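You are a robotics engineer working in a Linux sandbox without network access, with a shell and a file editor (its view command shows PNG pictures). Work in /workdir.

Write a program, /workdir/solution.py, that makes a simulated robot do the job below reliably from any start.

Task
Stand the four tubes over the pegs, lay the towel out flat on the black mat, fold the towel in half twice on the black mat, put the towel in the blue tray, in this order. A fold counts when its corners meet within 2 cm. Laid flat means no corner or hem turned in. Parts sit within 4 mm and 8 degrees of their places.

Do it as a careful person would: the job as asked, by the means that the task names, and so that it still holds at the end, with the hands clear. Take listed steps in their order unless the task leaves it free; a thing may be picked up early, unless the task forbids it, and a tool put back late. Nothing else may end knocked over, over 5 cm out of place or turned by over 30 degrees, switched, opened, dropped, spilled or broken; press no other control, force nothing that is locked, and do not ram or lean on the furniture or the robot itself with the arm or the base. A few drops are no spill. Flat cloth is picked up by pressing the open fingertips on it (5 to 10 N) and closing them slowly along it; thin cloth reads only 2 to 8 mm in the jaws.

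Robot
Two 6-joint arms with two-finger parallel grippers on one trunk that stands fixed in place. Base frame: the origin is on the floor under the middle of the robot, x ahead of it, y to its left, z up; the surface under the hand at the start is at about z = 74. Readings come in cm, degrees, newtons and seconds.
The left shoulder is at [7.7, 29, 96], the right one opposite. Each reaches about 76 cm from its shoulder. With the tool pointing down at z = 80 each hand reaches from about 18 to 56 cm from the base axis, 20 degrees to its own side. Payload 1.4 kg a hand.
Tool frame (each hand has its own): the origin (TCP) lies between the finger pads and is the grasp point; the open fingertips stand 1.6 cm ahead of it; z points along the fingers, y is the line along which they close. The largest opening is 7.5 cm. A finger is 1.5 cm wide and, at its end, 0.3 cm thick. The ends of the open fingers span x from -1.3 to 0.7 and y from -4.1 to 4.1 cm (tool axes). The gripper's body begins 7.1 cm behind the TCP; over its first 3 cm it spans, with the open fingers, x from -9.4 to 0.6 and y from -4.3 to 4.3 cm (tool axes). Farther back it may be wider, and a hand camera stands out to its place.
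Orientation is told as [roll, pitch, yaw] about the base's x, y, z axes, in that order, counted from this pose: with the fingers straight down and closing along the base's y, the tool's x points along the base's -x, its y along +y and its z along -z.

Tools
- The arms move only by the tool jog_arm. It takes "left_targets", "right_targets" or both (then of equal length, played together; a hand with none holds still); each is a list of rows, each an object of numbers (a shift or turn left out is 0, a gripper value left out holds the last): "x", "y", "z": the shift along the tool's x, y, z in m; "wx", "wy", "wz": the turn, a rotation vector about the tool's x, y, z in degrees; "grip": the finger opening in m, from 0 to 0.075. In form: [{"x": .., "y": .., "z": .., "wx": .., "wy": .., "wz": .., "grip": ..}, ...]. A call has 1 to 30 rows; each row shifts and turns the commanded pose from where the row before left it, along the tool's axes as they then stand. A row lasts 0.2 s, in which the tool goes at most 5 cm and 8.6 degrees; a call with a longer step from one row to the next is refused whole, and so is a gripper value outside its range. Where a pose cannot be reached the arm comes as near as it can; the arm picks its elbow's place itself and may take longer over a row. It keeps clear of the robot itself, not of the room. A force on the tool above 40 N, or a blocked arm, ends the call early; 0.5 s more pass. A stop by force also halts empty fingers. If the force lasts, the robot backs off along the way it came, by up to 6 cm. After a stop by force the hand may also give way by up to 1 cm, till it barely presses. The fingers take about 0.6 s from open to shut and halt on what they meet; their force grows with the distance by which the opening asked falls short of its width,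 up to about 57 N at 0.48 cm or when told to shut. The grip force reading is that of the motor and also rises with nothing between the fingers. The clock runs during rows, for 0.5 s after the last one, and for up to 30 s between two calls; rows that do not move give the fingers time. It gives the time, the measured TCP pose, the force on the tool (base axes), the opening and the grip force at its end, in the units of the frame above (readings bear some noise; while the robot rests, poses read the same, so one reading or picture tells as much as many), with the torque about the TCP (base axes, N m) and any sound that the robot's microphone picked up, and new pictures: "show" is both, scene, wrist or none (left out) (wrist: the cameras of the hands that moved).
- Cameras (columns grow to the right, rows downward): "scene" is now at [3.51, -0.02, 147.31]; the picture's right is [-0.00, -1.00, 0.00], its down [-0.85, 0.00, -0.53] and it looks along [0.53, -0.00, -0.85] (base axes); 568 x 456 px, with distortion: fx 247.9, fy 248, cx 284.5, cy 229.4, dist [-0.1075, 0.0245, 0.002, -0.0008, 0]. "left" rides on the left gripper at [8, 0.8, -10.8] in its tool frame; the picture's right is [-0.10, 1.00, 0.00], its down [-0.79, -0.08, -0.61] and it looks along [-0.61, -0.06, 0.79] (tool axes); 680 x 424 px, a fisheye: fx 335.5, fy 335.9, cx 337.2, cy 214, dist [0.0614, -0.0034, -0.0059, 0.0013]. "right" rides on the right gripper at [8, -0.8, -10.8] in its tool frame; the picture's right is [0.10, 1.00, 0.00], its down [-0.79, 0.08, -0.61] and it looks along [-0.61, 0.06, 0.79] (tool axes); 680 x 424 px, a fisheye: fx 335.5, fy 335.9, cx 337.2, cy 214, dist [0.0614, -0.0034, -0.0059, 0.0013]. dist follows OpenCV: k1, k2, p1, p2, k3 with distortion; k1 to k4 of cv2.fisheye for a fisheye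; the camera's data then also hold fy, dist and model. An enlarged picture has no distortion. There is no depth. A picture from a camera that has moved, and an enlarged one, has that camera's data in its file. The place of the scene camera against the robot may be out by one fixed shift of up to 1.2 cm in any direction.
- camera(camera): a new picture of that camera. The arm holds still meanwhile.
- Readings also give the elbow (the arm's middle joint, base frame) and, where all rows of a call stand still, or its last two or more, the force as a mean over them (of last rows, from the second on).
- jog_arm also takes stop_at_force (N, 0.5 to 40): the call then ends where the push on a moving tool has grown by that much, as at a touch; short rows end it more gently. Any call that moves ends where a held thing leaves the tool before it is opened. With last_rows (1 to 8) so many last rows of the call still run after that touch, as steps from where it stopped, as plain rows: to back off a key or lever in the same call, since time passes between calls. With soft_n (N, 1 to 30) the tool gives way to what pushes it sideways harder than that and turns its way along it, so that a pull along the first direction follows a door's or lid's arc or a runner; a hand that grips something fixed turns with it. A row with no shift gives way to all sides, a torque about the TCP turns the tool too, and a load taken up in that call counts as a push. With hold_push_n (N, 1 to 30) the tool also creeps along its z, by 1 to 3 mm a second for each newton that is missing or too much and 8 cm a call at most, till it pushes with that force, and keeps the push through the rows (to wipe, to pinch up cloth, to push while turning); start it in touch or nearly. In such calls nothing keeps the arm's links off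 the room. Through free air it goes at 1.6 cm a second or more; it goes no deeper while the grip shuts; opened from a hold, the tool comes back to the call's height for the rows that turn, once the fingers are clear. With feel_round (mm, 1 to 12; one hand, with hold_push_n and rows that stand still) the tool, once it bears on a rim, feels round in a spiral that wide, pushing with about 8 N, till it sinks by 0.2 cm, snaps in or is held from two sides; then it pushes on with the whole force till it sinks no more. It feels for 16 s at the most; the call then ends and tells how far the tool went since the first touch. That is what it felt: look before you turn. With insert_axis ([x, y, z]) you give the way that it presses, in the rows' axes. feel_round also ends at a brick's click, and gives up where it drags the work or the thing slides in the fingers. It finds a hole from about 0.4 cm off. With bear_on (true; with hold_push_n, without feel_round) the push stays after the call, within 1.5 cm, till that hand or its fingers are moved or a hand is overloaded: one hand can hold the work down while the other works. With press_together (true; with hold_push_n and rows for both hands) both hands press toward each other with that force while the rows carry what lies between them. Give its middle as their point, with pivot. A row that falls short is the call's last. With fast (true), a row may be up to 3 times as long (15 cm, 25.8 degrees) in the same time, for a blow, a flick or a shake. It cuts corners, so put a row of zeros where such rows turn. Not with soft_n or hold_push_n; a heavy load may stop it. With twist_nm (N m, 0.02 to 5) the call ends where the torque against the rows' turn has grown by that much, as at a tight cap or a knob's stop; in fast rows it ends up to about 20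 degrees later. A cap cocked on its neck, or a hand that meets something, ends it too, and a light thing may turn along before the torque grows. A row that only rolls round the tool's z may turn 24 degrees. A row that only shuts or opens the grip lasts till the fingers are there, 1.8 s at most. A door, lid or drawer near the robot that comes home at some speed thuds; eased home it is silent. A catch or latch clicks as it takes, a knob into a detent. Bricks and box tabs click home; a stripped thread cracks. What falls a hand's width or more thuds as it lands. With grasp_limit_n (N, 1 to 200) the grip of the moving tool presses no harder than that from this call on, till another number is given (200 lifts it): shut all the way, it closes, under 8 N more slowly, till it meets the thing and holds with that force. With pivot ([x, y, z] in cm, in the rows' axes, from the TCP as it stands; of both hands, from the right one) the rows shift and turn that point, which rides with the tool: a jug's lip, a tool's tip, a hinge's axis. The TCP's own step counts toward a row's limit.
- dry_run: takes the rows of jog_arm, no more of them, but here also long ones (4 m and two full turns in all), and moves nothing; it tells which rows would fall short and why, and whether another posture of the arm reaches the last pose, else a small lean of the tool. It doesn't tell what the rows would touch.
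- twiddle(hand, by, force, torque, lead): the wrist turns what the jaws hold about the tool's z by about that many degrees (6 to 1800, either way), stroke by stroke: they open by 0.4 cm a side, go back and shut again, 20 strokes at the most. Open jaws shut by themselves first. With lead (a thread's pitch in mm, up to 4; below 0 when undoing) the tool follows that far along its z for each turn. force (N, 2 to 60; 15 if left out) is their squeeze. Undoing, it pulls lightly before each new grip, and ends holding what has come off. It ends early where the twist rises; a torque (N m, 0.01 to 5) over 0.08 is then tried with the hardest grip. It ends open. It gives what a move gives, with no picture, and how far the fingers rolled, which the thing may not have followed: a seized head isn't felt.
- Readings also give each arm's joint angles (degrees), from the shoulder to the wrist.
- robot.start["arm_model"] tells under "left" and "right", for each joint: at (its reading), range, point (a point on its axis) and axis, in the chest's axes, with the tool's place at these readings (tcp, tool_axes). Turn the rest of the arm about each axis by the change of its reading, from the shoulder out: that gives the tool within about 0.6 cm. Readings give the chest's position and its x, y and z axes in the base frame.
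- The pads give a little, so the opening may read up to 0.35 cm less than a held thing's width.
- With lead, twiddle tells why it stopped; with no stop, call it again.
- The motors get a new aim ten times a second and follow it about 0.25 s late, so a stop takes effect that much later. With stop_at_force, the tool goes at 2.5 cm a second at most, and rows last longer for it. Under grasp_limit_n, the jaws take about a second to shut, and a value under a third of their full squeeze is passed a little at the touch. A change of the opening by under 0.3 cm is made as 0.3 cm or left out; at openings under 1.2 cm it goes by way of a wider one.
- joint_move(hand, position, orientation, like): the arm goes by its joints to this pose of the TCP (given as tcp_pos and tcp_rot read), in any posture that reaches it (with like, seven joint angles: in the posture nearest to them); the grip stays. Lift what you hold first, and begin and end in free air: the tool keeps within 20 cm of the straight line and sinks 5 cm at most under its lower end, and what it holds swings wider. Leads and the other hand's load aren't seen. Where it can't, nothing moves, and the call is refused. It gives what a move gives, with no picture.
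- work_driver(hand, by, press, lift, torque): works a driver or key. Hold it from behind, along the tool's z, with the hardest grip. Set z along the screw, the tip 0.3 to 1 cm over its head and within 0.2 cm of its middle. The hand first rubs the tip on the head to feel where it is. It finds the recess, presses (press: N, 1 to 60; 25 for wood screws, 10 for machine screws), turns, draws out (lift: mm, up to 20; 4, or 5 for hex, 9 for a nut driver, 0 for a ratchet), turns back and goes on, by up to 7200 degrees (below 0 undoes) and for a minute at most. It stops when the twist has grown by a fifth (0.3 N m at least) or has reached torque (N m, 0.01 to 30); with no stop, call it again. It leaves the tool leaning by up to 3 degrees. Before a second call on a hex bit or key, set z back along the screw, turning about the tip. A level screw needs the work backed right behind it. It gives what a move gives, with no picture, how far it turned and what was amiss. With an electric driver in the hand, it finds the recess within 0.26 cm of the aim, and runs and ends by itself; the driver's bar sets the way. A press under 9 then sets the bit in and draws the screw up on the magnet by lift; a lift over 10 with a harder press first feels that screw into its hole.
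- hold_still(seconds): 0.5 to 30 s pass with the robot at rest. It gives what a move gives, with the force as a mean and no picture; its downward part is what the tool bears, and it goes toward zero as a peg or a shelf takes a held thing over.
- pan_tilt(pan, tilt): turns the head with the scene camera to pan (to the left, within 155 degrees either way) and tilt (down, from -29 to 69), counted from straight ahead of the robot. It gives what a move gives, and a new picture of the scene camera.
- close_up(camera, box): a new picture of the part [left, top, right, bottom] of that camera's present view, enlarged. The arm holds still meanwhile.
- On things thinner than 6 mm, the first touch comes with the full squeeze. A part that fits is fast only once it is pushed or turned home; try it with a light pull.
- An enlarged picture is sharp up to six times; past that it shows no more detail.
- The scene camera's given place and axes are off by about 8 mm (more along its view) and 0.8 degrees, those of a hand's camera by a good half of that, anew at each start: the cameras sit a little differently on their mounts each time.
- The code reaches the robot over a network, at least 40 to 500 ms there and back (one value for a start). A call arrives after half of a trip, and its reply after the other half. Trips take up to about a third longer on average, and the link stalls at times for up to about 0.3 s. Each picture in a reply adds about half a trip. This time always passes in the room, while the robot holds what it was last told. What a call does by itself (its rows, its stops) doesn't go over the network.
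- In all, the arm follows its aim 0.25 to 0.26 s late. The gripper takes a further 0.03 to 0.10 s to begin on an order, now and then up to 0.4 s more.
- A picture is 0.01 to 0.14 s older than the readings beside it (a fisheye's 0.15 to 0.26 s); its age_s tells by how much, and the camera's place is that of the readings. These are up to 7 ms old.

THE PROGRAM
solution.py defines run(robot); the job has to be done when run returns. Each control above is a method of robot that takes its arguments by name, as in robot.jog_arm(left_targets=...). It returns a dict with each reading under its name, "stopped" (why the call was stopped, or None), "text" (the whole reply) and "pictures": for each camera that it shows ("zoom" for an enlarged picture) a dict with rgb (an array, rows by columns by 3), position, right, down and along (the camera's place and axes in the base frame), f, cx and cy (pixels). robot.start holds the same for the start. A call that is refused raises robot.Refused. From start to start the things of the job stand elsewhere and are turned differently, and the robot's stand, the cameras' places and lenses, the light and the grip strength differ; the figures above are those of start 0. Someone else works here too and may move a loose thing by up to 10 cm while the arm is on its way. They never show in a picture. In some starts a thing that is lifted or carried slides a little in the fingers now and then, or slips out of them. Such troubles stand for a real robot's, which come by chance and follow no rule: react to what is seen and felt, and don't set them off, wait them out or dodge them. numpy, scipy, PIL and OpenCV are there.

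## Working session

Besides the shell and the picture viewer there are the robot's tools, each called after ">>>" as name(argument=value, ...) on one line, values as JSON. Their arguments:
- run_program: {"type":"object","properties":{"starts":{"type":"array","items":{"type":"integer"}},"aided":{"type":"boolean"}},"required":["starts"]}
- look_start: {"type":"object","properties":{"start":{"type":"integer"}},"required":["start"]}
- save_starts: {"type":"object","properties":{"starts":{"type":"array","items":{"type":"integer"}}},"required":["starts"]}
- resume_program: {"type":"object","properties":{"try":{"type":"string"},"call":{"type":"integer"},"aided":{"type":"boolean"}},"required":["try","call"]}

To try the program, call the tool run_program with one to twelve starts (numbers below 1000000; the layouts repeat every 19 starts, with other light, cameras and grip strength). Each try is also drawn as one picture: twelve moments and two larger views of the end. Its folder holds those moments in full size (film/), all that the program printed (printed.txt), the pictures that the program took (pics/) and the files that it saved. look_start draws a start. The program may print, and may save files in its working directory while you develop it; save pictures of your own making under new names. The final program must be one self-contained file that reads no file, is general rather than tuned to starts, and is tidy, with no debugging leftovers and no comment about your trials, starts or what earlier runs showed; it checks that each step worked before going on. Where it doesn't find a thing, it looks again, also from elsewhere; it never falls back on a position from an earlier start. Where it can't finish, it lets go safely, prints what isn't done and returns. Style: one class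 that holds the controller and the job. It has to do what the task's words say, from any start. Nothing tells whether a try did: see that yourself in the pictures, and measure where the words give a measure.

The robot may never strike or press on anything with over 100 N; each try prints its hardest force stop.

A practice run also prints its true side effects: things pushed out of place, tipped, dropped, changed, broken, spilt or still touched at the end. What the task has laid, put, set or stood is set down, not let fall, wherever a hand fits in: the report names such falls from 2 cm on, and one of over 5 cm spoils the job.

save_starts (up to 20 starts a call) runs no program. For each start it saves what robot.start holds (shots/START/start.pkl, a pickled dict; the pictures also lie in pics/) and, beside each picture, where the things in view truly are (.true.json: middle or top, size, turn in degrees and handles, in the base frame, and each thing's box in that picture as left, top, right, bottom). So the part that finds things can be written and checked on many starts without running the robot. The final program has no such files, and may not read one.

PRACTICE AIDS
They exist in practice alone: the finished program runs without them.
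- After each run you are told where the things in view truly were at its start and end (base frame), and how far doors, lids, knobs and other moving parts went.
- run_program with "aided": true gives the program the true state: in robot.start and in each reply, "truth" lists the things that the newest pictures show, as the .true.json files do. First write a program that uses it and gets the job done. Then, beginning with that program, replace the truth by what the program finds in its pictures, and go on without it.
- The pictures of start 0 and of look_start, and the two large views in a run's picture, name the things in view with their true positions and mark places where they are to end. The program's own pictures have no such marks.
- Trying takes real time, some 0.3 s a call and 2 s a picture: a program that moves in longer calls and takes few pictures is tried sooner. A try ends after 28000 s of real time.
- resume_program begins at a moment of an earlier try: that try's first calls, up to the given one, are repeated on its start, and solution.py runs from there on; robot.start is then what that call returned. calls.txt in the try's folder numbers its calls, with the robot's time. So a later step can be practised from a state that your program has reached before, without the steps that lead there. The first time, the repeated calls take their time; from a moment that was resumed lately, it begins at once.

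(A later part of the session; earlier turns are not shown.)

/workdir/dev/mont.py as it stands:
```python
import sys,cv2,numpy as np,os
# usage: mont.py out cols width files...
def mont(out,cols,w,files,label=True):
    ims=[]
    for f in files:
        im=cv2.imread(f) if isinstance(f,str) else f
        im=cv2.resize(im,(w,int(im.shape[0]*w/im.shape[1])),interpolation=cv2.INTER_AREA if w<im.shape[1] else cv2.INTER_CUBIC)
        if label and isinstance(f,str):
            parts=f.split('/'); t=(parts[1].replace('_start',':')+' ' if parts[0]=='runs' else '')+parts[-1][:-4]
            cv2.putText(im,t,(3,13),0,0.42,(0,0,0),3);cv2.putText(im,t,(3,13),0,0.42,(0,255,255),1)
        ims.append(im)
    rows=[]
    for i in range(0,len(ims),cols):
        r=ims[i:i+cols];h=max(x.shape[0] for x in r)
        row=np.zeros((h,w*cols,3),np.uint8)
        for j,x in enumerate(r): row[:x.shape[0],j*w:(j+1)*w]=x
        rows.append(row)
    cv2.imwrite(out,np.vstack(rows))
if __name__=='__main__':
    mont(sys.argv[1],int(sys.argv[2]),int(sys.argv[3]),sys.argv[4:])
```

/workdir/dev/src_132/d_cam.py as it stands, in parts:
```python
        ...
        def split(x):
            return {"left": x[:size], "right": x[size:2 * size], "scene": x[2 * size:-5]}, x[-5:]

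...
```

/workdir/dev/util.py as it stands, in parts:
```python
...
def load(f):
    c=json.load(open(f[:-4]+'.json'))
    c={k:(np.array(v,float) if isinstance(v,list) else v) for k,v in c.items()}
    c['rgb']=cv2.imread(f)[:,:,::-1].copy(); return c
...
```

```bash
cd /workdir; python3 - <<'E'
import pickle,glob,numpy as np
for s in range(144,156):
    seen={}
    for f in sorted(glob.glob(f'/workdir/runs/141_start{s}/v/*.pkl')):
        d=pickle.load(open(f,'rb'))
        for t in d['truth'] or []:
            if t['name'] in('peg drainer','low tub','tray','blue tray','black mat'):
                p=np.round(t.get('centre') or t.get('top'),1)[:2]; l=seen.setdefault(t['name'],[])
                if not l or np.linalg.norm(l[-1][1]-p)>0.7: l.append((f[-16:].split('/')[-1][:4] if 0 else f.split('/')[-1][:4],p))
    print(s,{k:[(a,b.tolist()) for a,b in v] for k,v in seen.items() if len(v)>1})
print([t for t in pickle.load(open(glob.glob('/workdir/runs/141_start144/v/0057_scene.pkl')[0],'rb'))['truth'] if t['name'] in ('low tub','tray','blue tray')])
E
cat dev/st.py; cat dev/f2.py; for i in 43 44 45 46 47 48 49; do echo "-- e$i"; cat dev/e$i.py | cut -c1-400; done
```

```text
144 {}
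145 {'low tub': [('0012', [63.2, 26.8]), ('0601', [64.1, 26.1])]}
146 {'peg drainer': [('0005', [50.7, -27.8]), ('0270', [43.9, -27.8]), ('0672', [43.1, -27.0])]}
147 {}
148 {'tray': [('0005', [36.6, 32.6]), ('0447', [36.2, 34.6])], 'blue tray': [('0005', [36.6, 32.6]), ('0207', [36.2, 34.6])]}
149 {'peg drainer': [('0005', [50.9, -25.7]), ('0265', [55.9, -24.9]), ('0364', [55.0, -24.6])]}
150 {}
151 {}
152 {}
153 {}
154 {'peg drainer': [('0005', [73.7, -27.7]), ('0068', [71.4, -27.7])], 'low tub': [('0009', [66.6, 34.6]), ('0539', [65.3, 35.2])]}
155 {}
[{'name': 'tray', 'top': [28.0, 34.3, 74.4], 'size': [21.4, 17.4], 'yaw': -87.0}, {'name': 'blue tray', 'centre': [28.0, 34.3, 75.1], 'size': [22.0, 18.0, 2.2], 'yaw': -87.0, 'tilt': 0, 'foot_top_z': [74.0, 76.2]}, {'name': 'low tub', 'centre': [49.6, 32.3, 76.0], 'size': [19.0, 16.0, 4.0], 'yaw': -93.0, 'tilt': 0, 'foot_top_z': [74.0, 78.0]}]
import sys,glob,json,cv2,os
sys.path.insert(0,'/workdir/dev'); os.chdir('/workdir')
from mont import mont
ims=[]
for r in sorted(glob.glob('runs/'+sys.argv[1])):
    print(r); print(''.join(l.split('] ',1)[1] for l in open(r+'/log.txt') if any(k in l for k in (' ST ',' P ','CRASH','Error'))))
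    for tag,f in json.load(open(r+'/stages.json')):
        if len(sys.argv)>4 and tag not in sys.argv[4].split(','): continue
        im=cv2.imread(f'{r}/{f}.png'); im=cv2.resize(im,(560,int(560*im.shape[0]/im.shape[1]))); cv2.putText(im,r[5:8]+' '+tag,(5,25),0,0.9,(0,255,255),2); ims.append(cv2.copyMakeBorder(im,0,max(0,450-im.shape[0]),0,0,0)[:450])
if len(sys.argv)>2: mont('pics/m.png',int(sys.argv[2]),int(sys.argv[3]),ims)
HAND2='left'
import json,glob
def layers(j):
    C=j.corners_true()[0]
    return None if C is None else C[j.order][[1,3,2,0]]
fm=lambda v:'('+','.join(f'{x:4.1f}' for x in v)+')'
def stage(j,tag,at=None,wrist=False):
    at=j.tip(HAND2) if at is None else at
    j.close_look(j.overview,at*[1,1,0]+[0,0,75]+np.array([[9,11,0],[-9,-11,0],[9,-11,0],[-9,11,0]])); L=layers(j); j.pics.append((tag,j.last))
    if L is not None: j.log('ST',f'{tag:8}','L1',fm(L[0]-j.towel['corners'][1]),*[fm(L[i]-L[0]) for i in (1,2,3)],'3-4',fm(L[2]-L[3]),'tip-4',fm(j.tip(HAND2)-L[3]),'w',j.now[HAND2+'_width'],'pair %.1f'%np.linalg.norm(L[:,None]-L,axis=2).max())
    if wrist: j.look(HAND2); j.pics.append((tag,j.last))
    json.dump(j.pics,open('stages.json','w'))
def begin(j,name='fold10'):
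    j.restore(f'{SRC}_start{j.no}',name); j.pics=[]; j.look('scene'); j.corners_true()
-- e43
def tr(j,tag,pic=False,rel=None):
    if pic: j.shot(np.array([[26,-22,74],[26,22,74],[50,-22,90],[50,22,90.]])+[0,j.mat[1],0],'raw'+tag)
    else: j.look('scene')
    C=j.corners_true()[0]; C=C if C is None else C[j.order]-(0 if rel is None else rel)
    j.log('TR',tag,None if C is None else C.round(1).tolist(),[(j.now[h+'_width']) for h in HANDS]); return C
def flat_of(run):
    import re,json
    L=open(f'/workdir/runs/{run}/log.txt').read().split('FLAT'); C=np.array(json.loads(L[1].split('\n')[0]))
    T=np.array(json.loads(re.findall(r'shot \S+ \w+ (\[\[.*\]\]) ',L[0])[-1])); return C,np.linalg.norm(C[:,None]-T,axis=2).argmin(1)
def flipped(j,F,d,tilt,yaw):
    return j.about(2,yaw)@j.turn(tilt*np.cross(d,UP))@F
def scoop_plan(j,h,c,d,c2,yaw,tilts=range(20,51,10),tilts2=range(0,51,10)):
    flip,lean,t1,t2=j.every((90,-90),range(-40,41,10),tilts,tilts2)
    R=lambda t:Rotation.from_rotvec(t[:,None]*np.cross(d,UP),degrees=True).as_matrix()
    F=j.axes(j.heading(d)+flip,lean); A=R(t1)@F; B=j.about(2,yaw)@R(-t2)@F
    ra=j.room(h,j.at_tip(c+1.5*UP+d,A)); rb=j.room(h,j.at_tip(c2+1.5*UP,B))
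    cost=0.3*np.abs(lean)-0.3*t1-0.3*t2+40*np.maximum(ROOM-np.minimum(ra,rb),0); i=cost.argmin()
    j.log('SCOOP',h,flip[i],'lean',lean[i],'tilts',t1[i],t2[i],'rooms',ra[i].round(1),rb[i].round(1))
    return F[i],t1[i],t2[i]
def scoop(j,h,c,d,F,tilt,w=3.5,under=0.8,force=4,out=1.2,rise=0.5):
    A=flipped(j,F,d,tilt,0); n=A[:,1]*np.sign(A[:,1]@d); base=np.r_[c[:2],MAT_Z+0.3*n[2]]
    at=lambda s,z=0,o=w:j.at_tip(base+s*d+z*UP+o/2*n,A)
    j.sweep({h:at(-out,7)},grip=w); j.move(h,at(-out,1.2),step=2.5); j.settle(h,within=0.25,tries=3)
    j.move(h,at(-out),step=0.7); j.follow({h:[j.goal[h]]},press=force); T=lambda p:((j.pose(h)[0]-p[0])@np.c_[d,np.cross(UP,d),UP]).round(2)
    a=T(at(-out)); j.look(h,[170,40,510,260])
    j.follow({h:[j.joints_for(h,at(s)) for s in np.linspace(-out,under,6)[1:]]},press=force); b=T(at(under)); j.look(h,[170,40,510,260])
    ws=np.r_[np.arange(w-0.5,0.8,-0.5),0,0]; P=[at(under+rise*(w-o)/2*n@d,rise*(w-o)/2*n[2],o) for o in np.maximum(ws,0.4)]
    j.follow({h:[j.joints_for(h,p) for p in P]},{h:ws}); j.tabs[h]=None
    j.log('SHUT',a,b,T(P[-1]),j.now[h+'_width'],j.now[h+'_gripper_force']); j.look(h,[170,40,510,260]); return j.tip(h)
def flip_over(j,h,start,end,d,F,t1,t2,yaw,bulge=6,pics=1,ref=None,lift=1.0):
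    way=end-start; L=j.length(way)
    Q=[(start+s*way+lift*z*L*UP+bulge*np.interp(s,[0,.3,.75,1],[0,1,1,0])*AHEAD,flipped(j,F,d,t1-(t1+t2)*u,yaw*u)) for s,z,u in ((0.1,0.15,0.1),(0.3,0.34,0.35),(0.5,0.41,0.55),(0.75,0.28,0.85),(0.94,0.1,1),(1,0,1))]
    if pics: j.lead_tips({h:Q[:3]},2); tr(j,'top',1,j.tip(h)); j.lead_tips({h:Q[3:]},2)
    else: j.lead_tips({h:Q},2)
    j.settle(h); j.log('TIP',j.tip(h)-end); tr(j,'end',pics,ref); j.look(h,[170,40,510,260])
def slip_out(j,h,out,w=2.0):
    p,F=j.aim(h); j.grip({h:w}); j.tabs.pop(h,None)
    j.move(h,(p+1.5*out-0.8*F[:,2],F),(p+3*out-2.5*F[:,2],F),step=1); j.move(h,(p+3*out-2.5*F[:,2]+6*UP,F)); j.park(h)
BOX=[230,70,450,220]
def pinch6(j,holds,force=10,pics=0):
    above=lambda z:{h:j.at_tip(H['tip']+z*UP,H['frame']) for h,H in holds.items()}; w=max(H['opening'] for H in holds.values())
    j.sweep(above(7),grip=w); j.glide({h:[p] for h,p in above(1.4).items()},step=2.5); j.settle(*holds,within=0.25,tries=3)
    j.glide({h:[p] for h,p in above(0).items()},step=0.7); j.follow({h:[j.goal[h]] for h in holds},press=force)
    ws=np.r_[np.arange(w-0.33,0.8,-0.33),0,0]
    for part in (np.array_split(ws,3) if pics else [ws]):
        if pics: j.look('left',BOX)
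        try: j.send({h:[j.sent[h]]*len(part) for h in holds},dict.fromkeys(holds,part))
        except Blocked: j.log('SHUT alarm'); j.grip(dict.fromkeys(holds,part[-1]))
    j.tabs.update({h:H['tab'] for h,H in holds.items()})
    for h,H in holds.items(): j.log('SHUT',j.tip(h)-H['tip'],j.now[h+'_width'],j.now[h+'_gripper_force'])
    j.glide({h:[j.at_tip(j.tip(h)+2*UP,H['frame'])] for h,H in holds.items()},step=1.5)
    if pics: j.look('left',BOX)
def fold1(j,C,inset=1.5,deep=2.5,w=3.5,tilt=30,short=1.8,low=0.8,pics=1,shape=FOLD,wipe=0.8):
    near,far=C[:2],C[2:]; toward,along=j.unit((near-far).sum(0)),j.unit(far[1]-far[0])
    holds={h:j.hold(h,c+(deep-1.3)*toward+inset*SIDE[h]*along,toward,opening=w) for h,c in zip(HANDS,far)}
    pinch6(j,holds,pics=pics); rel=np.r_[C[:2],C[:2]]; tr(j,'lift',0,np.array([j.tip(h) for h in HANDS*2]))
    apart=j.length(holds['left']['tip']-holds['right']['tip'])*j.unit(near[0]-near[1]); ways={}
    for h,H in holds.items():
        way=near.mean(0)+SIDE[h]*apart/2-short*toward-H['tip']
        ways[h]=[(H['tip']+s*way+max(z*j.length(way),low+0.5)*UP,j.turn(t*tilt*np.cross(UP,j.unit(way)))@H['frame']) for s,z,t in shape]
    if pics: j.lead_tips({h:W[:3] for h,W in ways.items()},2); j.look('left',BOX); j.lead_tips({h:W[3:] for h,W in ways.items()},2)
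    else: j.lead_tips(ways,2)
    j.settle(*holds); tr(j,'end',0,rel); j.log('TIP',[j.tip(h)-c for h,c in zip(HANDS,near)],[j.pose(h)[1][:,2] for h in HANDS]); p=j.aim('left')
    if pics: j.look('left',BOX); j.grip(dict.fromkeys(HANDS,1.5)); j.look('left',BOX); tr(j,'open',0,rel)
    j.let_go(dict.fromkeys(HANDS,toward),wipe); tr(j,'wiped',0,rel); j.see_towel(tag='fold1')
    if pics: j.sweep({'left':(p[0]+3*UP+3*toward,p[1])},grip=7); j.look('left',[200,40,480,230]); j.park('left')
def plan2(j,h,c,c2,offs=(45,30,15),t1s=(10,20)):
    along=j.unit(c2-c); sgn=np.sign(along[1]); ahead=np.cross(along,UP)*sgn
    off,flip,lean,t1,t2,slack=j.every(offs,(90,-90),range(-40,51,10),t1s,range(-20,51,10),(0,15,30))
    hd=j.heading(along)-sgn*off; d=j.level(hd); yaw=sgn*(2*off-slack)
    R=lambda t:Rotation.from_rotvec(t[:,None]*np.cross(d,UP),degrees=True).as_matrix()
    F=j.axes(hd+flip,lean); A=R(t1)@F; B=j.about(2,yaw)@R(-t2)@F
    ra=j.room(h,j.at_tip(c+0.6*UP+0.5*j.unit(ahead+along),A)); rb=j.room(h,j.at_tip(c2+1.3*UP+j.unit(ahead-along)*1.8,B))
    cost=0.3*np.abs(lean)+0.3*abs(t1-20)-0.3*t2+40*np.maximum(0.8-np.minimum(ra,rb),0)+0.3*slack+0.6*(45-off); i=cost.argmin()
    j.log('SCOOP',f'{h} {off[i]} {flip[i]:3d} L{lean[i]:3d} t{t1[i]}/{t2[i]:2d} s{slack[i]:2d} r{ra[i]:.1f}/{rb[i]:.1f}')
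    return d[i],F[i],t1[i],t2[i],yaw[i]
def scoop2(j,h,c,d,F,tilt,w=3.8,out=1.0,end=1.4,force=2,pics=1):
    A=flipped(j,F,d,tilt,0); n=A[:,1]*np.sign(A[:,1]@d); base=np.r_[c[:2],MAT_Z+0.3*n[2]]
    at=lambda s,z=0,o=w:j.at_tip(base+s*d+z*UP+o/2*n,A)
    j.sweep({h:at(-out,7)},grip=w); j.move(h,at(-out,1.2),step=2.5); j.settle(h,within=0.25,tries=3)
    j.move(h,at(-out),step=0.7); j.follow({h:[j.goal[h]]},press=force); T=lambda p:((j.pose(h)[0]-p[0])@np.c_[d,np.cross(UP,d),UP]).round(2)
    a=T(at(-out))
    if pics: j.look(h,BOX)
    ws=np.r_[np.arange(w-0.4,0.8,-0.4),0,0]; P=[at(-out+(out+end)*(w-o)/(w-0.4),0,o) for o in np.maximum(ws,0.4)]
    j.follow({h:[j.joints_for(h,p) for p in P]},{h:ws},press=force); j.tabs[h]=None
    j.log('SHUT',a,T(P[-1]),j.now[h+'_width'],j.now[h+'_gripper_force'])
    if pics: j.look(h,BOX)
    return j.tip(h)
def hold4(j,hand,c,inward,deep,out,dip,leans=(0,-10,10,-20,20,30)):
    flip,lean=j.every((90,-90),leans); hd=j.heading(inward); U=j.level(hd); w=deep+out
    F=j.turn(dip*np.cross(U,UP))@j.axes(hd+flip,lean)
    tip=np.r_[c[:2],MAT_Z+w/2*np.sin(np.radians(dip))]+(deep-w/2)*U
    room=j.room(hand,j.at_tip(tip,F)); i=np.argmin(0.3*np.abs(lean)-5*j.level(hd+flip)@j.level(j.bearing(hand,c))+40*np.maximum(0.8-room,0))
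    j.log('SCOOP',hand,flip[i],lean[i],room[i].round(1))
    return dict(tip=tip,frame=F[i],room=room[i],opening=w,inward=U,tab=None)
def probe2(j,h,H,force=8):
    pinch6(j,{h:H},force); j.look(h,BOX); j.move(h,j.at_tip(j.tip(h)+3*UP+H['inward'],H['frame'])); j.look(h,BOX); tr(j,'lift',0,j.tip(h))
    j.move(h,j.at_tip(H['tip']+1.2*UP+H['inward'],H['frame']),step=1.5); j.grip({h:2.5}); j.look(h,BOX); j.move(h,j.at_tip(j.tip(h)+8*UP,H['frame'])); j.park(h)

def ridge(j,h,spot,inward,deep=2.5):
    H=hold4(j,h,spot,inward,deep,1.0,1.5)
    above=lambda z:j.at_tip(H['tip']+z*UP,H['frame'])
    j.sweep({h:above(7)},grip=H['opening']); j.move(h,above(1.4),step=2.5); j.settle(h,within=0.25,tries=3); j.move(h,above(0),step=0.7); j.follow({h:[j.goal[h]]},press=10)
    ws=np.r_[np.arange(H['opening']-0.33,0.8,-0.33),0,0]
    try: j.send({h:[j.sent[h]]*len(ws)},{h:ws})
    except Blocked: j.log('SHUT alarm'); j.grip({h:0})
    j.log('SHUT',j.tip(h)-H['tip'],j.now[h+'_width']); p=j.tip(h); p[2]=MAT_Z
    j.move(h,j.at_tip(p+0.5*UP,H['frame']),step=1); j.grip({h:3}); j.move(h,j.at_tip(p+4*UP,H['frame']),step=2); j.look(h,BOX); j.move(h,j.at_tip(p+8*UP,H['frame'])); j.park(h)
def fold2(j,h,start,end,a=3,deep=3.3,bulge=5,short=2.6,tilt=10,wipe=1.0,dip=2,pics=1):
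    along=j.unit(end-start); ahead=np.cross(UP,along)*SIDE[h]
    H=hold4(j,h,start+a*ahead,along,deep,1.0,dip,leans=(10,0,20,30)); pinch6(j,{h:H},8,0); j.look(h,BOX); tr(j,'lift',0,j.tip(h))
    way=end+a*ahead-short*along-H['tip']; way[2]=0; L=j.length(way)
    P=[(H['tip']+s*way+max(z*L,1.4)*UP+bulge*np.interp(s,[0,.3,.75,1],[0,1,1,0])*ahead,j.turn(t*tilt*np.cross(UP,along))@H['frame']) for s,z,t in FOLD]
    j.lead_tips({h:P},2); j.settle(h); j.log('TIP',j.tip(h)-end); tr(j,'end',0,end); j.look(h,BOX)
    j.grip({h:1.5}); tr(j,'open',0,end); j.look(h,BOX)
    j.let_go({h:along},wipe); tr(j,'wiped',0,end); j.see_towel(tag='fold2')
def pinch7(j,holds,force=8,sweep=1.0,lift=2):
    above=lambda z,s=0:{h:j.at_tip(H['tip']+z*UP+s*H['inward'],H['frame']) for h,H in holds.items()}; w=max(H['opening'] for H in holds.values())
    j.sweep(above(7),grip=w); j.glide({h:[p] for h,p in above(1.4).items()},step=2.5); j.settle(*holds,within=0.25,tries=3)
    j.glide({h:[p] for h,p in above(0).items()},step=0.7); j.follow({h:[j.goal[h]] for h in holds},press=force)
    T=lambda h:((j.tip(h)-holds[h]['tip'])@np.c_[holds[h]['inward'],np.cross(UP,holds[h]['inward']),UP]).round(2); a={h:T(h) for h in holds}
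    ws=np.r_[np.arange(w-0.33,0.8,-0.33),0,0]
    try: j.follow({h:[j.joints_for(h,above(0,sweep*(w-max(x,0.3))/2)[h]) for x in ws] for h in holds},dict.fromkeys(holds,ws),press=force)
    except Blocked: j.log('SHUT alarm'); j.grip(dict.fromkeys(holds,0))
    j.tabs.update({h:H['tab'] for h,H in holds.items()})
    for h,H in holds.items(): j.log('SHUT',a[h],T(h),(w-.3)/2,j.now[h+'_width'],j.now[h+'_gripper_force'])
    if lift: j.glide({h:[j.at_tip(j.tip(h)+lift*UP,H['frame'])] for h,H in holds.items()},step=1.5)
def creases(j,plan):
    P=plan['grid'][plan['cloth']]; out=[]
    for s in (1,-1):
        Q=P[P[:,1]*s>(P[:,1]*s).max()-3]; x=np.percentile(Q[:,0],98); Q=P[abs(P[:,0]-x+1.2)<0.4]; out.append(np.r_[x,Q[np.argmax(Q[:,1]*s),1],MAT_Z])
    return out
def cone(j,h,a,b,ref,elev=25,yaw=0,inset=1.2,deep=2.4,slack=0.5,step=2,pics=1,short=2.4,stages=((20,40,60),(80,100),(120,140),(160,180))):
    along=j.unit(b-a); ahead=np.cross(along,UP)*np.sign(along[1]); H=hold4(j,h,a-inset*ahead,along,deep,0.8,2,leans=(20,10,30,0)); pinch7(j,{h:H},lift=0); tr(j,'shut',0,ref)
    s=np.r_[j.tip(h)[:2],MAT_Z]; e=b-inset*ahead-short*along; M=(a+b)/2; R=j.length(s-M)-slack; up=-np.cos(np.radians(elev))*ahead+np.sin(np.radians(elev))*UP
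    def at(t):
        c,sn=np.cos(np.radians(t)),np.sin(np.radians(t)); p=(s+e)/2+c*(s-e)/2+sn*(R*up+inset*ahead); p[2]=max(p[2],MAT_Z+1.4)
        return p,j.about(2,yaw*sn*np.sign(along[1]))@H['frame']
    for ts in stages:
        j.lead_tips({h:[at(t) for t in ts]},step)
        if pics: tr(j,str(ts[-1]),1,ref)
    j.settle(h); j.log('TIP',j.tip(h)-e); j.grip({h:1.5}); j.tabs.pop(h); j.move(h,(j.aim(h)[0]+8*UP,j.aim(h)[1])); j.park(h); tr(j,'open',0,ref); j.see_towel()

def pin2(j,h,spot,other,force=15,z=0.3):
    heading,lean=j.every(j.bearing(h,spot)+np.arange(-90,91,15),range(-10,21,10))
    frames,cost=j.axes(heading,lean),0.3*np.abs(lean)+0.1*np.abs(heading-heading.mean())
    i,room=j.best(h,[spot,spot+8*UP],frames,cost,other); F=frames[i]; j.log('SCOOP pin',heading[i].round(),lean[i],room.round(1))
    j.sweep({h:j.at_tip(spot+7*UP,F)},grip=0); j.move(h,j.at_tip(spot+2*UP,F),step=2.5); j.settle(h)
    j.move(h,j.at_tip(spot+z*UP,F),step=0.7); j.follow({h:[j.goal[h]]},press=force); j.log('DOWN pin',j.tip(h)-spot)
def shut(j,holds,force,share=0):
    above=lambda z:{h:j.at_tip(H['tip']+z*UP,H['frame']) for h,H in holds.items()}; w=max(H['opening'] for H in holds.values())
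    j.sweep(above(7),grip=w); j.glide({h:[p] for h,p in above(1.4).items()},step=2.5); j.settle(*holds,within=0.25,tries=3)
    j.glide({h:[p] for h,p in above(0).items()},step=0.7); j.follow({h:[j.goal[h]] for h in holds},press=force); a={h:j.tip(h)-H['tip'] for h,H in holds.items()}
    ws=np.r_[np.arange(w-0.33,0.8,-0.33),0,0]
    aims={}
    for h,H in holds.items():
        (p,F),pts,spins=j.chain(h,j.goal[h]); J=np.cross(spins,p+F@FINGERTIP-pts)[3:5,:2]; dq=np.zeros(6); dq[3:5]=np.degrees(np.linalg.solve(J.T,H['inward'][:2]))
        lead=np.where(np.abs(dq)>0.5,np.sign(dq)*FRICTION-j.lead[h],0)*(share>0)
        aims[h]=[j.sent[h]+lead+dq*share*(w-max(x,0.3))/2 for x in ws]; j.lead[h]=j.lead[h]+lead; j.goal[h]=j.goal[h]+dq*share*(w-.3)/2
    try: j.send(aims,dict.fromkeys(holds,ws))
    except Blocked: j.log('SHUT alarm'); j.grip(dict.fromkeys(holds,0))
    j.tabs.update({h:H['tab'] for h,H in holds.items()})
    for h,H in holds.items(): j.log('SHUT',(w-.3)/2,a[h],j.tip(h)-H['tip'],j.now[h+'_width'],j.now[h+'_gripper_force'])
def fold2b(j,start,end,ref,a=3,deep=3.8,out=0.8,dip=3,force=10,pin=15,where=17,bulge=5,short=3.6,tilt=20,wipe=1.0,h='right'):
    along=j.unit(end-start); ahead=np.cross(UP,along)*SIDE[h]; o=OTHER[h]
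    H=hold4(j,h,start+a*ahead,along,deep,out,dip,leans=(10,0,20,30))
    if pin: pin2(j,o,start+where*along+a*ahead,j.at_tip(H['tip'],H['frame']),pin); tr(j,'pin',0,ref)
    shut(j,{h:H},force); tr(j,'shut',0,ref); j.log('TIP',j.tip(h)-start); p=np.r_[j.tip(h)[:2],MAT_Z]
    if pin: j.log('DOWN pin',j.tip(o)-(start+where*along+a*ahead)); j.unpin(o)
    j.move(h,j.at_tip(p+2.5*UP+along,H['frame']),step=1.5); j.look(h,BOX); tr(j,'lift',0,j.tip(h))
    way=end+a*ahead-short*along-p; way[2]=0; L=j.length(way)
    P=[(p+s*way+max(z*L,1.4)*UP+bulge*np.interp(s,[0,.3,.75,1],[0,1,1,0])*ahead,j.turn(t*tilt*np.cross(UP,along))@H['frame']) for s,z,t in FOLD]
    j.lead_tips({h:P},2); j.settle(h); j.log('TIP',j.tip(h)-end,j.pose(h)[1][:,2]); tr(j,'end',0,end); j.look(h,BOX)
    j.let_go({h:along},wipe); tr(j,'wiped',0,end); j.see_towel(tag='fold2')
def flip2(j,start,end,ref,a=2.2,deep=4.2,out=0.8,dip=4.5,force=10,where=27,bulge=5,extra=0.7,tilt=20,h='right',shape=FOLD):
    along=j.unit(end-start); ahead=np.cross(UP,along)*SIDE[h]; o=OTHER[h]
    H=hold4(j,h,start+a*ahead,along,deep,out,dip,leans=(10,0,20,30))
    pin2(j,o,start+where*along+a*ahead,j.at_tip(H['tip'],H['frame']),12)
    shut(j,{h:H},force); p=np.r_[j.tip(h)[:2],MAT_Z]; tab=(p-start)@along+extra; j.log('TIP',j.tip(h)-start)
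    j.move(h,j.at_tip(p+1.5*UP+0.7*along,H['frame']),step=1); j.unpin(o); j.look(h,BOX); tr(j,'lift',0,j.tip(h))
    way=end+((p-start)@ahead)*ahead-tab*along-p; way[2]=0; L=j.length(way)
    P=[(p+s*way+max(z*L,1.4)*UP+bulge*np.interp(s,[0,.3,.75,1],[0,1,1,0])*ahead,j.turn(t*tilt*np.cross(UP,along))@H['frame']) for s,z,t in shape]
    j.lead_tips({h:P},2); j.settle(h); j.log('TIP',j.tip(h)-end); tr(j,'end',0,end); j.tabs.pop(h); return p+way,along,ahead
def strokes(j,h,base,out,pts,step=1):
    F=j.aim(h)[1]; j.lead_tips({h:[(base+s*out+z*UP,F) for s,z in pts]},step)
def iron(j,h,spot,out,w=6,dip=3,force=10,share=0.5,z=0.6):
    flip,lean=j.every((90,-90),range(-20,31,10)); hd=j.heading(out); F=j.turn(dip*np.cross(out,UP))@j.axes(hd+flip,lean); spot=np.r_[spot[:2],MAT_Z+z]
    i,room=j.best(h,[spot,spot+3*out,spot+7*UP],F,np.abs(lean)); F=F[i]; n=F[:,1]*np.sign(F[:,1]@out)
    j.sweep({h:j.at_tip(spot+7*UP,F)},grip=1.0); j.move(h,j.at_tip(spot+2.5*UP,F),step=2.5); j.settle(h); j.move(h,j.at_tip(spot,F),step=0.7); j.follow({h:[j.goal[h]]},press=force); a=j.tip(h)-spot
    ws=np.arange(1.5,w+.1,0.5); lead=j.sent[h]-j.goal[h]; Q=[j.joints_for(h,j.at_tip(spot+share*(x-1)/2*n,F)) for x in ws]; j.send({h:[q+lead for q in Q]},{h:ws}); j.goal[h]=Q[-1]
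    j.log('DRAG',room.round(1),a,j.tip(h)-spot,(w-1)/2,j.pose(h)[1][:,1]); j.look(h,[170,40,510,260]); p=j.tip(h)
    j.move(h,j.at_tip(p+2*UP,F),step=1); j.move(h,j.at_tip(p+7*UP,F))
def trd(j,tag,ref):
    j.look('scene'); C=j.corners_true()[0]
    if C is None: j.look('left'); C=j.corners_true()[0]
    if C is None: return j.log('TR',tag,None)
    C=C[j.order]; j.log('TR',tag,C[0].round(1).tolist(),(C-C[0]-(ref-ref[0]))[[2,3,1]].round(1).tolist(),'pair',np.linalg.norm(C[:,None]-C,axis=2).max().round(2),j.now['left_width'])
def to_tray(j,A,edge='roll',deep=3.0,out=1.0,dip=7,force=8,t2=45,pin=0,pics=1):
    T=j.truth('blue tray')[0]; tray=j.cal(T['centre']); tray[2]=74.4; yaw=T['yaw']+90; h='left'
    plan=j.see_towel(); P=plan['grid'][plan['cloth']]; lo,hi=np.percentile(P,(1,99),axis=0); mid=(lo+hi)/2
    inward,size=(LEFT,16.75) if edge=='roll' else (-AHEAD,12.75); Q=P[abs((P-mid)@np.cross(UP,inward))<1]; c=Q[np.argmin(Q@inward)]
    H=hold4(j,h,c,inward,deep,out,dip,leans=(0,-10,10,-20,20,30)); shut(j,{h:H},force); trd(j,'shut',A); j.look(h,BOX)
    p=np.r_[j.tip(h)[:2],MAT_Z]; L=size-2.3; F=j.turn(-dip*np.cross(inward,UP))@H['frame']
    j.lead_tips({h:[(p+s*L*inward+z*L*UP,F) for s,z in ((0.05,0.25),(0.3,0.65),(0.7,1),(0.9,1.3))]},2); trd(j,'up',A)
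    if pics: j.shot(j.tip(h)+np.array([[-12,-12,0],[12,12,-20],[-12,12,-20],[12,-12,0.]]),'raw')
    R=j.about(2,yaw); d=R@inward; E=tray-(size/2-2.3+0.7)*d; G=lambda t:j.turn(t*np.cross(d,UP))@R@F
    j.lead_tips({h:[(E+(L+1.5)*d+(L+5)*UP,G(0.2*t2))]}); j.call('hold_still',seconds=0.7)
    j.lead_tips({h:[(E+s*L*d+(z*L+0.0)*UP,G(t*t2)) for s,z,t in ((1.05,1.05,0.3),(0.62,0.66,0.6),(0.3,0.35,0.9),(0.1,0.17,1),(0,0.08,1))]},2); j.log('TIP',j.tip(h)-E,j.pose(h)[1][:,2]); trd(j,'down',A)
    q,F=j.aim(h); j.grip({h:2.5}); j.tabs.pop(h); j.move(h,(q-3*F[:,2],F),step=1); j.move(h,(q-3*F[:,2]+6*UP,F))
    j.sweep({h:j.easy(h,tray+18*UP,j.axes(0,0),j.axes(0,0))},grip=7.5); j.call('hold_still',seconds=0.5); j.look(h,[120,0,560,330]); trd(j,'end',A); j.park(h)
def draw_tray(j,A,deep=2.6,out=0.9,dip=7,force=6,pin=0,high=6,pics=1,tilt=0,share=0):
    T=j.truth('blue tray')[0]; tray=j.cal(T['centre']); tray[2]=74.4; yaw=T['yaw']+90; h='left'
    plan=j.see_towel(); P=plan['grid'][plan['cloth']]; lo,hi=np.percentile(P,(1,99),axis=0); mid=(lo+hi)/2; mid[2]=MAT_Z
    inward=-LEFT; Q=P[abs((P-mid)@AHEAD)<1]; c=Q[np.argmin(Q@inward)]
    H=hold4(j,h,c,inward,deep,out,dip,leans=(0,-10,10,-20,20,30))
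    if pin: pin2(j,'right',mid-5.5*LEFT-2.5*AHEAD,j.at_tip(H['tip'],H['frame']),pin,0.6)
    if tilt: F=j.turn(-dip*np.cross(inward,UP))@H['frame']; scoop(j,h,c,inward,F,tilt,under=2.2,force=2,rise=0); G=flipped(j,F,inward,tilt,0)
    else: shut(j,{h:H},force,share); G=F=H['frame']
    trd(j,'shut',A); j.look(h,BOX); p=np.r_[j.tip(h)[:2],MAT_Z]; j.move(h,j.at_tip(p+1.8*UP,G),step=1)
    if pin: j.unpin('right')
    R=j.about(2,yaw); d=R@LEFT; E=tray+7.2*d; E0=tray-11*d
    j.lead_tips({h:[(p+3*LEFT+high*0.7*UP,G),(E0-4*d+high*UP,R@G)]},2); trd(j,'rim',A)
    j.lead_tips({h:[(E0+8*d+high*UP,R@G),(E-2*d+high*0.8*UP,R@F),(E+1.3*UP,R@F)]},2); j.log('TIP',j.tip(h)-E,j.pose(h)[1][:,2]); trd(j,'down',A)
    q,F=j.aim(h); j.grip({h:2.5}); j.tabs.pop(h); j.move(h,(q+3*UP,F),step=1); j.move(h,(q+8*UP,F))
    j.sweep({h:j.easy(h,tray+18*UP,j.axes(0,0),j.axes(0,0))},grip=7.5); j.call('hold_still',seconds=0.5); j.look(h,[120,0,560,330]); trd(j,'end',A); j.park(h)
def main(j):
    j.restore('102_start45','fold2'); C,j.order=flat_of('065_start45'); j.order=j.order[[1,0,3,2]]; A=tr(j,'start'); k=j.run_no-106
    draw_tray(j,A,**[dict(share=1.0),dict(share=1.3,dip=4,deep=3.0,force=8)][k])
-- e44
def release(j,style,outward):
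    low=0.4
    if style=='A': return Job.let_go(j,outward)
    if style=='B': return Job.let_go(j,{h:j.unit(o+0.7*SIDE[h]*LEFT) for h,o in outward.items()})
    if style=='C': return Job.let_go(j,{h:j.unit(o+0.5*SIDE[h]*LEFT) for h,o in outward.items()},0.0)
    if style in 'DE':
        # lower, open wide while moving outward so that the inner finger stays
        P={h:np.r_[j.tip(h)[:2],MAT_Z] for h in outward}; j.grip(dict.fromkeys(outward,1.2)); 
        for h in outward: j.tabs.pop(h)
        F={h:j.aim(h)[1] for h in outward}
        if style=='D':
            j.lead_tips({h:[(P[h]+6*UP-outward[h],F[h])] for h in outward}); j.park(*outward)
def main(j):
    j.restore('065_start45','flat'); styles={108:'ABCDABCD'}[j.run_no]
    for s in styles:
        plan=j.see_towel(); j.let_go=lambda o,low=0.4,s=s:release(j,s,o)
        try: j.lay_anew(plan,0)
        except Blocked as e: j.put_down()
        j.look('scene'); C,o=j.corners_true(); C=C[np.argsort(C[:,0])]; N=C[:2][np.argsort(-C[:2,1])]; Fa=C[2:][np.argsort(-C[2:,1])]
        j.log('TR',s,o,'near',N.round(1).tolist(),'far',Fa.round(1).tolist())
    j.see_towel()
-- e45
UNTIL=750
def params(n): return dict(inset=(1.5,2.5)[n//2%2],bias=(0.4,0.9)[n%2],short=(2.1,2.9),targets=(-0.7,0.4),a=(6.4,5.2)[n//2%2],extra=3.2,tilt2=(0,7)[n//4%2])
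main=bench
-- e46
SRC=132
def main(j):
    begin(j); self=j; left,right=j.towel['corners'][:2]; P=dict(a=6.4,deep=3.5,extra=3.5,tilt2=0); j.log('P',P)
    along = self.unit(right - left); stage(j,'before',left+[5,0,0])
    holds = {"left": self.hold("left", left + P["a"] * np.cross(UP, along), along, P['deep'], 0.8, 3, offs=[0])}
    self.gather(holds); stage(j,'gather',wrist=True)
    start = np.r_[self.tip("left")[:2], MAT_Z]
    self.lift(holds, 0.8); stage(j,'lift')
    end = right + (start - left) - ((start - left) @ along + P["extra"]) * along - 0.15 * AHEAD
    for k in range(3):
        self.fold_over(holds, {"left": (start, end)}, PEEL[2*k:2*k+2], P["tilt2"]); stage(j,f'peel{k}',wrist=k==2)
    self.release("left"); stage(j,'release',wrist=True)
    self.smooth({"left": (end - 4.3 * along + 0.4 * UP, along)}, 7.4, 5, 7); stage(j,'smooth',wrist=True)
    self.pat({"left": (end + P["extra"] * along, along)})
    self.pat({"left": (right + 1.0 * np.cross(UP, along), along)})
    self.park("left"); stage(j,'end',right+[5,6,0])
-- e47
SRC=132; HAND2='right'
def main(j):
    begin(j); self=j; h=HAND2; left,right=j.towel['corners'][:2]; P=dict(a=6.4,deep=3.5,extra=2.9,tilt2=55,way=((0.07, 0.08, 0.15), (0.17, 0.14, 0.6), (0.33, 0.17, 1), (0.8, 0.13, 1), (0.95, 0.07, 1), (1, 0.05, 1))); j.log('P',P)
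    j.obstacles=[]
    along = self.unit(right - left); away=(self.parked('left')[0]+[0,4,10],self.parked('left')[1]); self.sweep({'left':away})
    holds = {h: self.hold(h, left + P["a"] * np.cross(UP, along), along, P['deep'], 0.8, 3, offs=[0], other=away)}; j.log('P',holds[h]['room'],holds[h]['frame'].round(2).tolist())
    self.gather(holds); stage(j,'gather')
    start = np.r_[self.tip(h)[:2], MAT_Z]
    self.lift(holds, 0.8)
    end = right + (start - left) - ((start - left) @ along + P["extra"]) * along - 0.15 * AHEAD
    for k in range(3):
        self.fold_over(holds, {h: (start, end)}, P['way'][2*k:2*k+2], P["tilt2"]); stage(j,f'peel{k}',wrist=k==2); j.log('P z',j.pose(h)[1][:,2])
    self.settle(h); self.grip({h:1.5}); stage(j,'open')
    p,F=self.aim(h); t=self.tip(h)
    self.lead_tips({h:[(t+4.5*along+0.3*UP,F),(t+7*along+4*UP,F)]},step=1.5); stage(j,'release',right+[5,6,0],wrist=True)
    self.park(h); stage(j,'end',right+[5,6,0])
-- e48
SRC=132; HAND2='left'
def main(j):
    begin(j); self=j; h=HAND2; left,right=j.towel['corners'][:2]; P=dict(a=6.6,open=7.0,force=10); j.log('P',P)
    j.obstacles=[]
    along = self.unit(right - left); mid=(left+right)/2+P['a']*np.cross(UP,along)+0.5*along
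    holds = {h: self.hold(h, mid, along, P['open']/2, P['open']/2, 0, offs=[0])}; holds[h]['tip'][2]=MAT_Z+0.2; j.log('P',holds[h]['room'],holds[h]['frame'].round(2).tolist())
    self.pinch(holds,P['force']); stage(j,'pinch',wrist=True)
    start = np.r_[self.tip(h)[:2], MAT_Z]; F=holds[h]['frame']
    self.lead_tips({h:[(start+7*UP,F)]},step=1.5); stage(j,'lift7',wrist=True)
    self.lead_tips({h:[(start+19.5*UP,F)]},step=1.5); stage(j,'lift19',wrist=True)
    self.lead_tips({h:[(start+z*UP-y*along,F) for y,z in ((-6,19),(-6,18),(-3,16),(2,11),(5,6),(6.5,1.8))]},step=1.5); stage(j,'down',right+[5,12,0])
    self.release(h); self.park(h); stage(j,'end',right+[5,12,0])
-- e49
SRC=132; HAND2='left'
V={137:dict(a=8,deep=3.5,extra=3.4),138:dict(a=6.4,deep=2.3,extra=2.3),139:dict(a=6.4,deep=5.2,extra=5.0),140:dict(a=9.5,deep=3.5,extra=3.4)}
def main(j):
    begin(j); self=j; left,right=j.towel['corners'][:2]; P=V[j.run_no]; j.log('P',P)
    along = self.unit(right - left); away=np.cross(UP, along); at=right+[5,6,0]
    holds = {"left": self.hold("left", left + P["a"] * away, along, P['deep'], 0.8, 3, offs=[0])}
    self.gather(holds)
    start = np.r_[self.tip("left")[:2], MAT_Z]
    self.lift(holds, 0.8); j.log('P w',j.now['left_width'])
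    end = right + (start - left) - ((start - left) @ along + P["extra"]) * along - 0.15 * AHEAD
    self.fold_over(holds, {"left": (start, end)}, PEEL, 0)
    self.release("left"); self.park('left'); stage(j,'release',at)
    self.smooth({"left": (right + P['a']*away - 5.5 * along + 0.4 * UP, along)}, 7.4, 4, 7); self.park('left'); stage(j,'mid',at)
    out=self.unit(2*along-away)
    self.smooth({"left": (right - 4.8*out + 0.5 * UP, out)}, 6.0, 3.5, 5)
    self.park("left"); stage(j,'corner',at)
```

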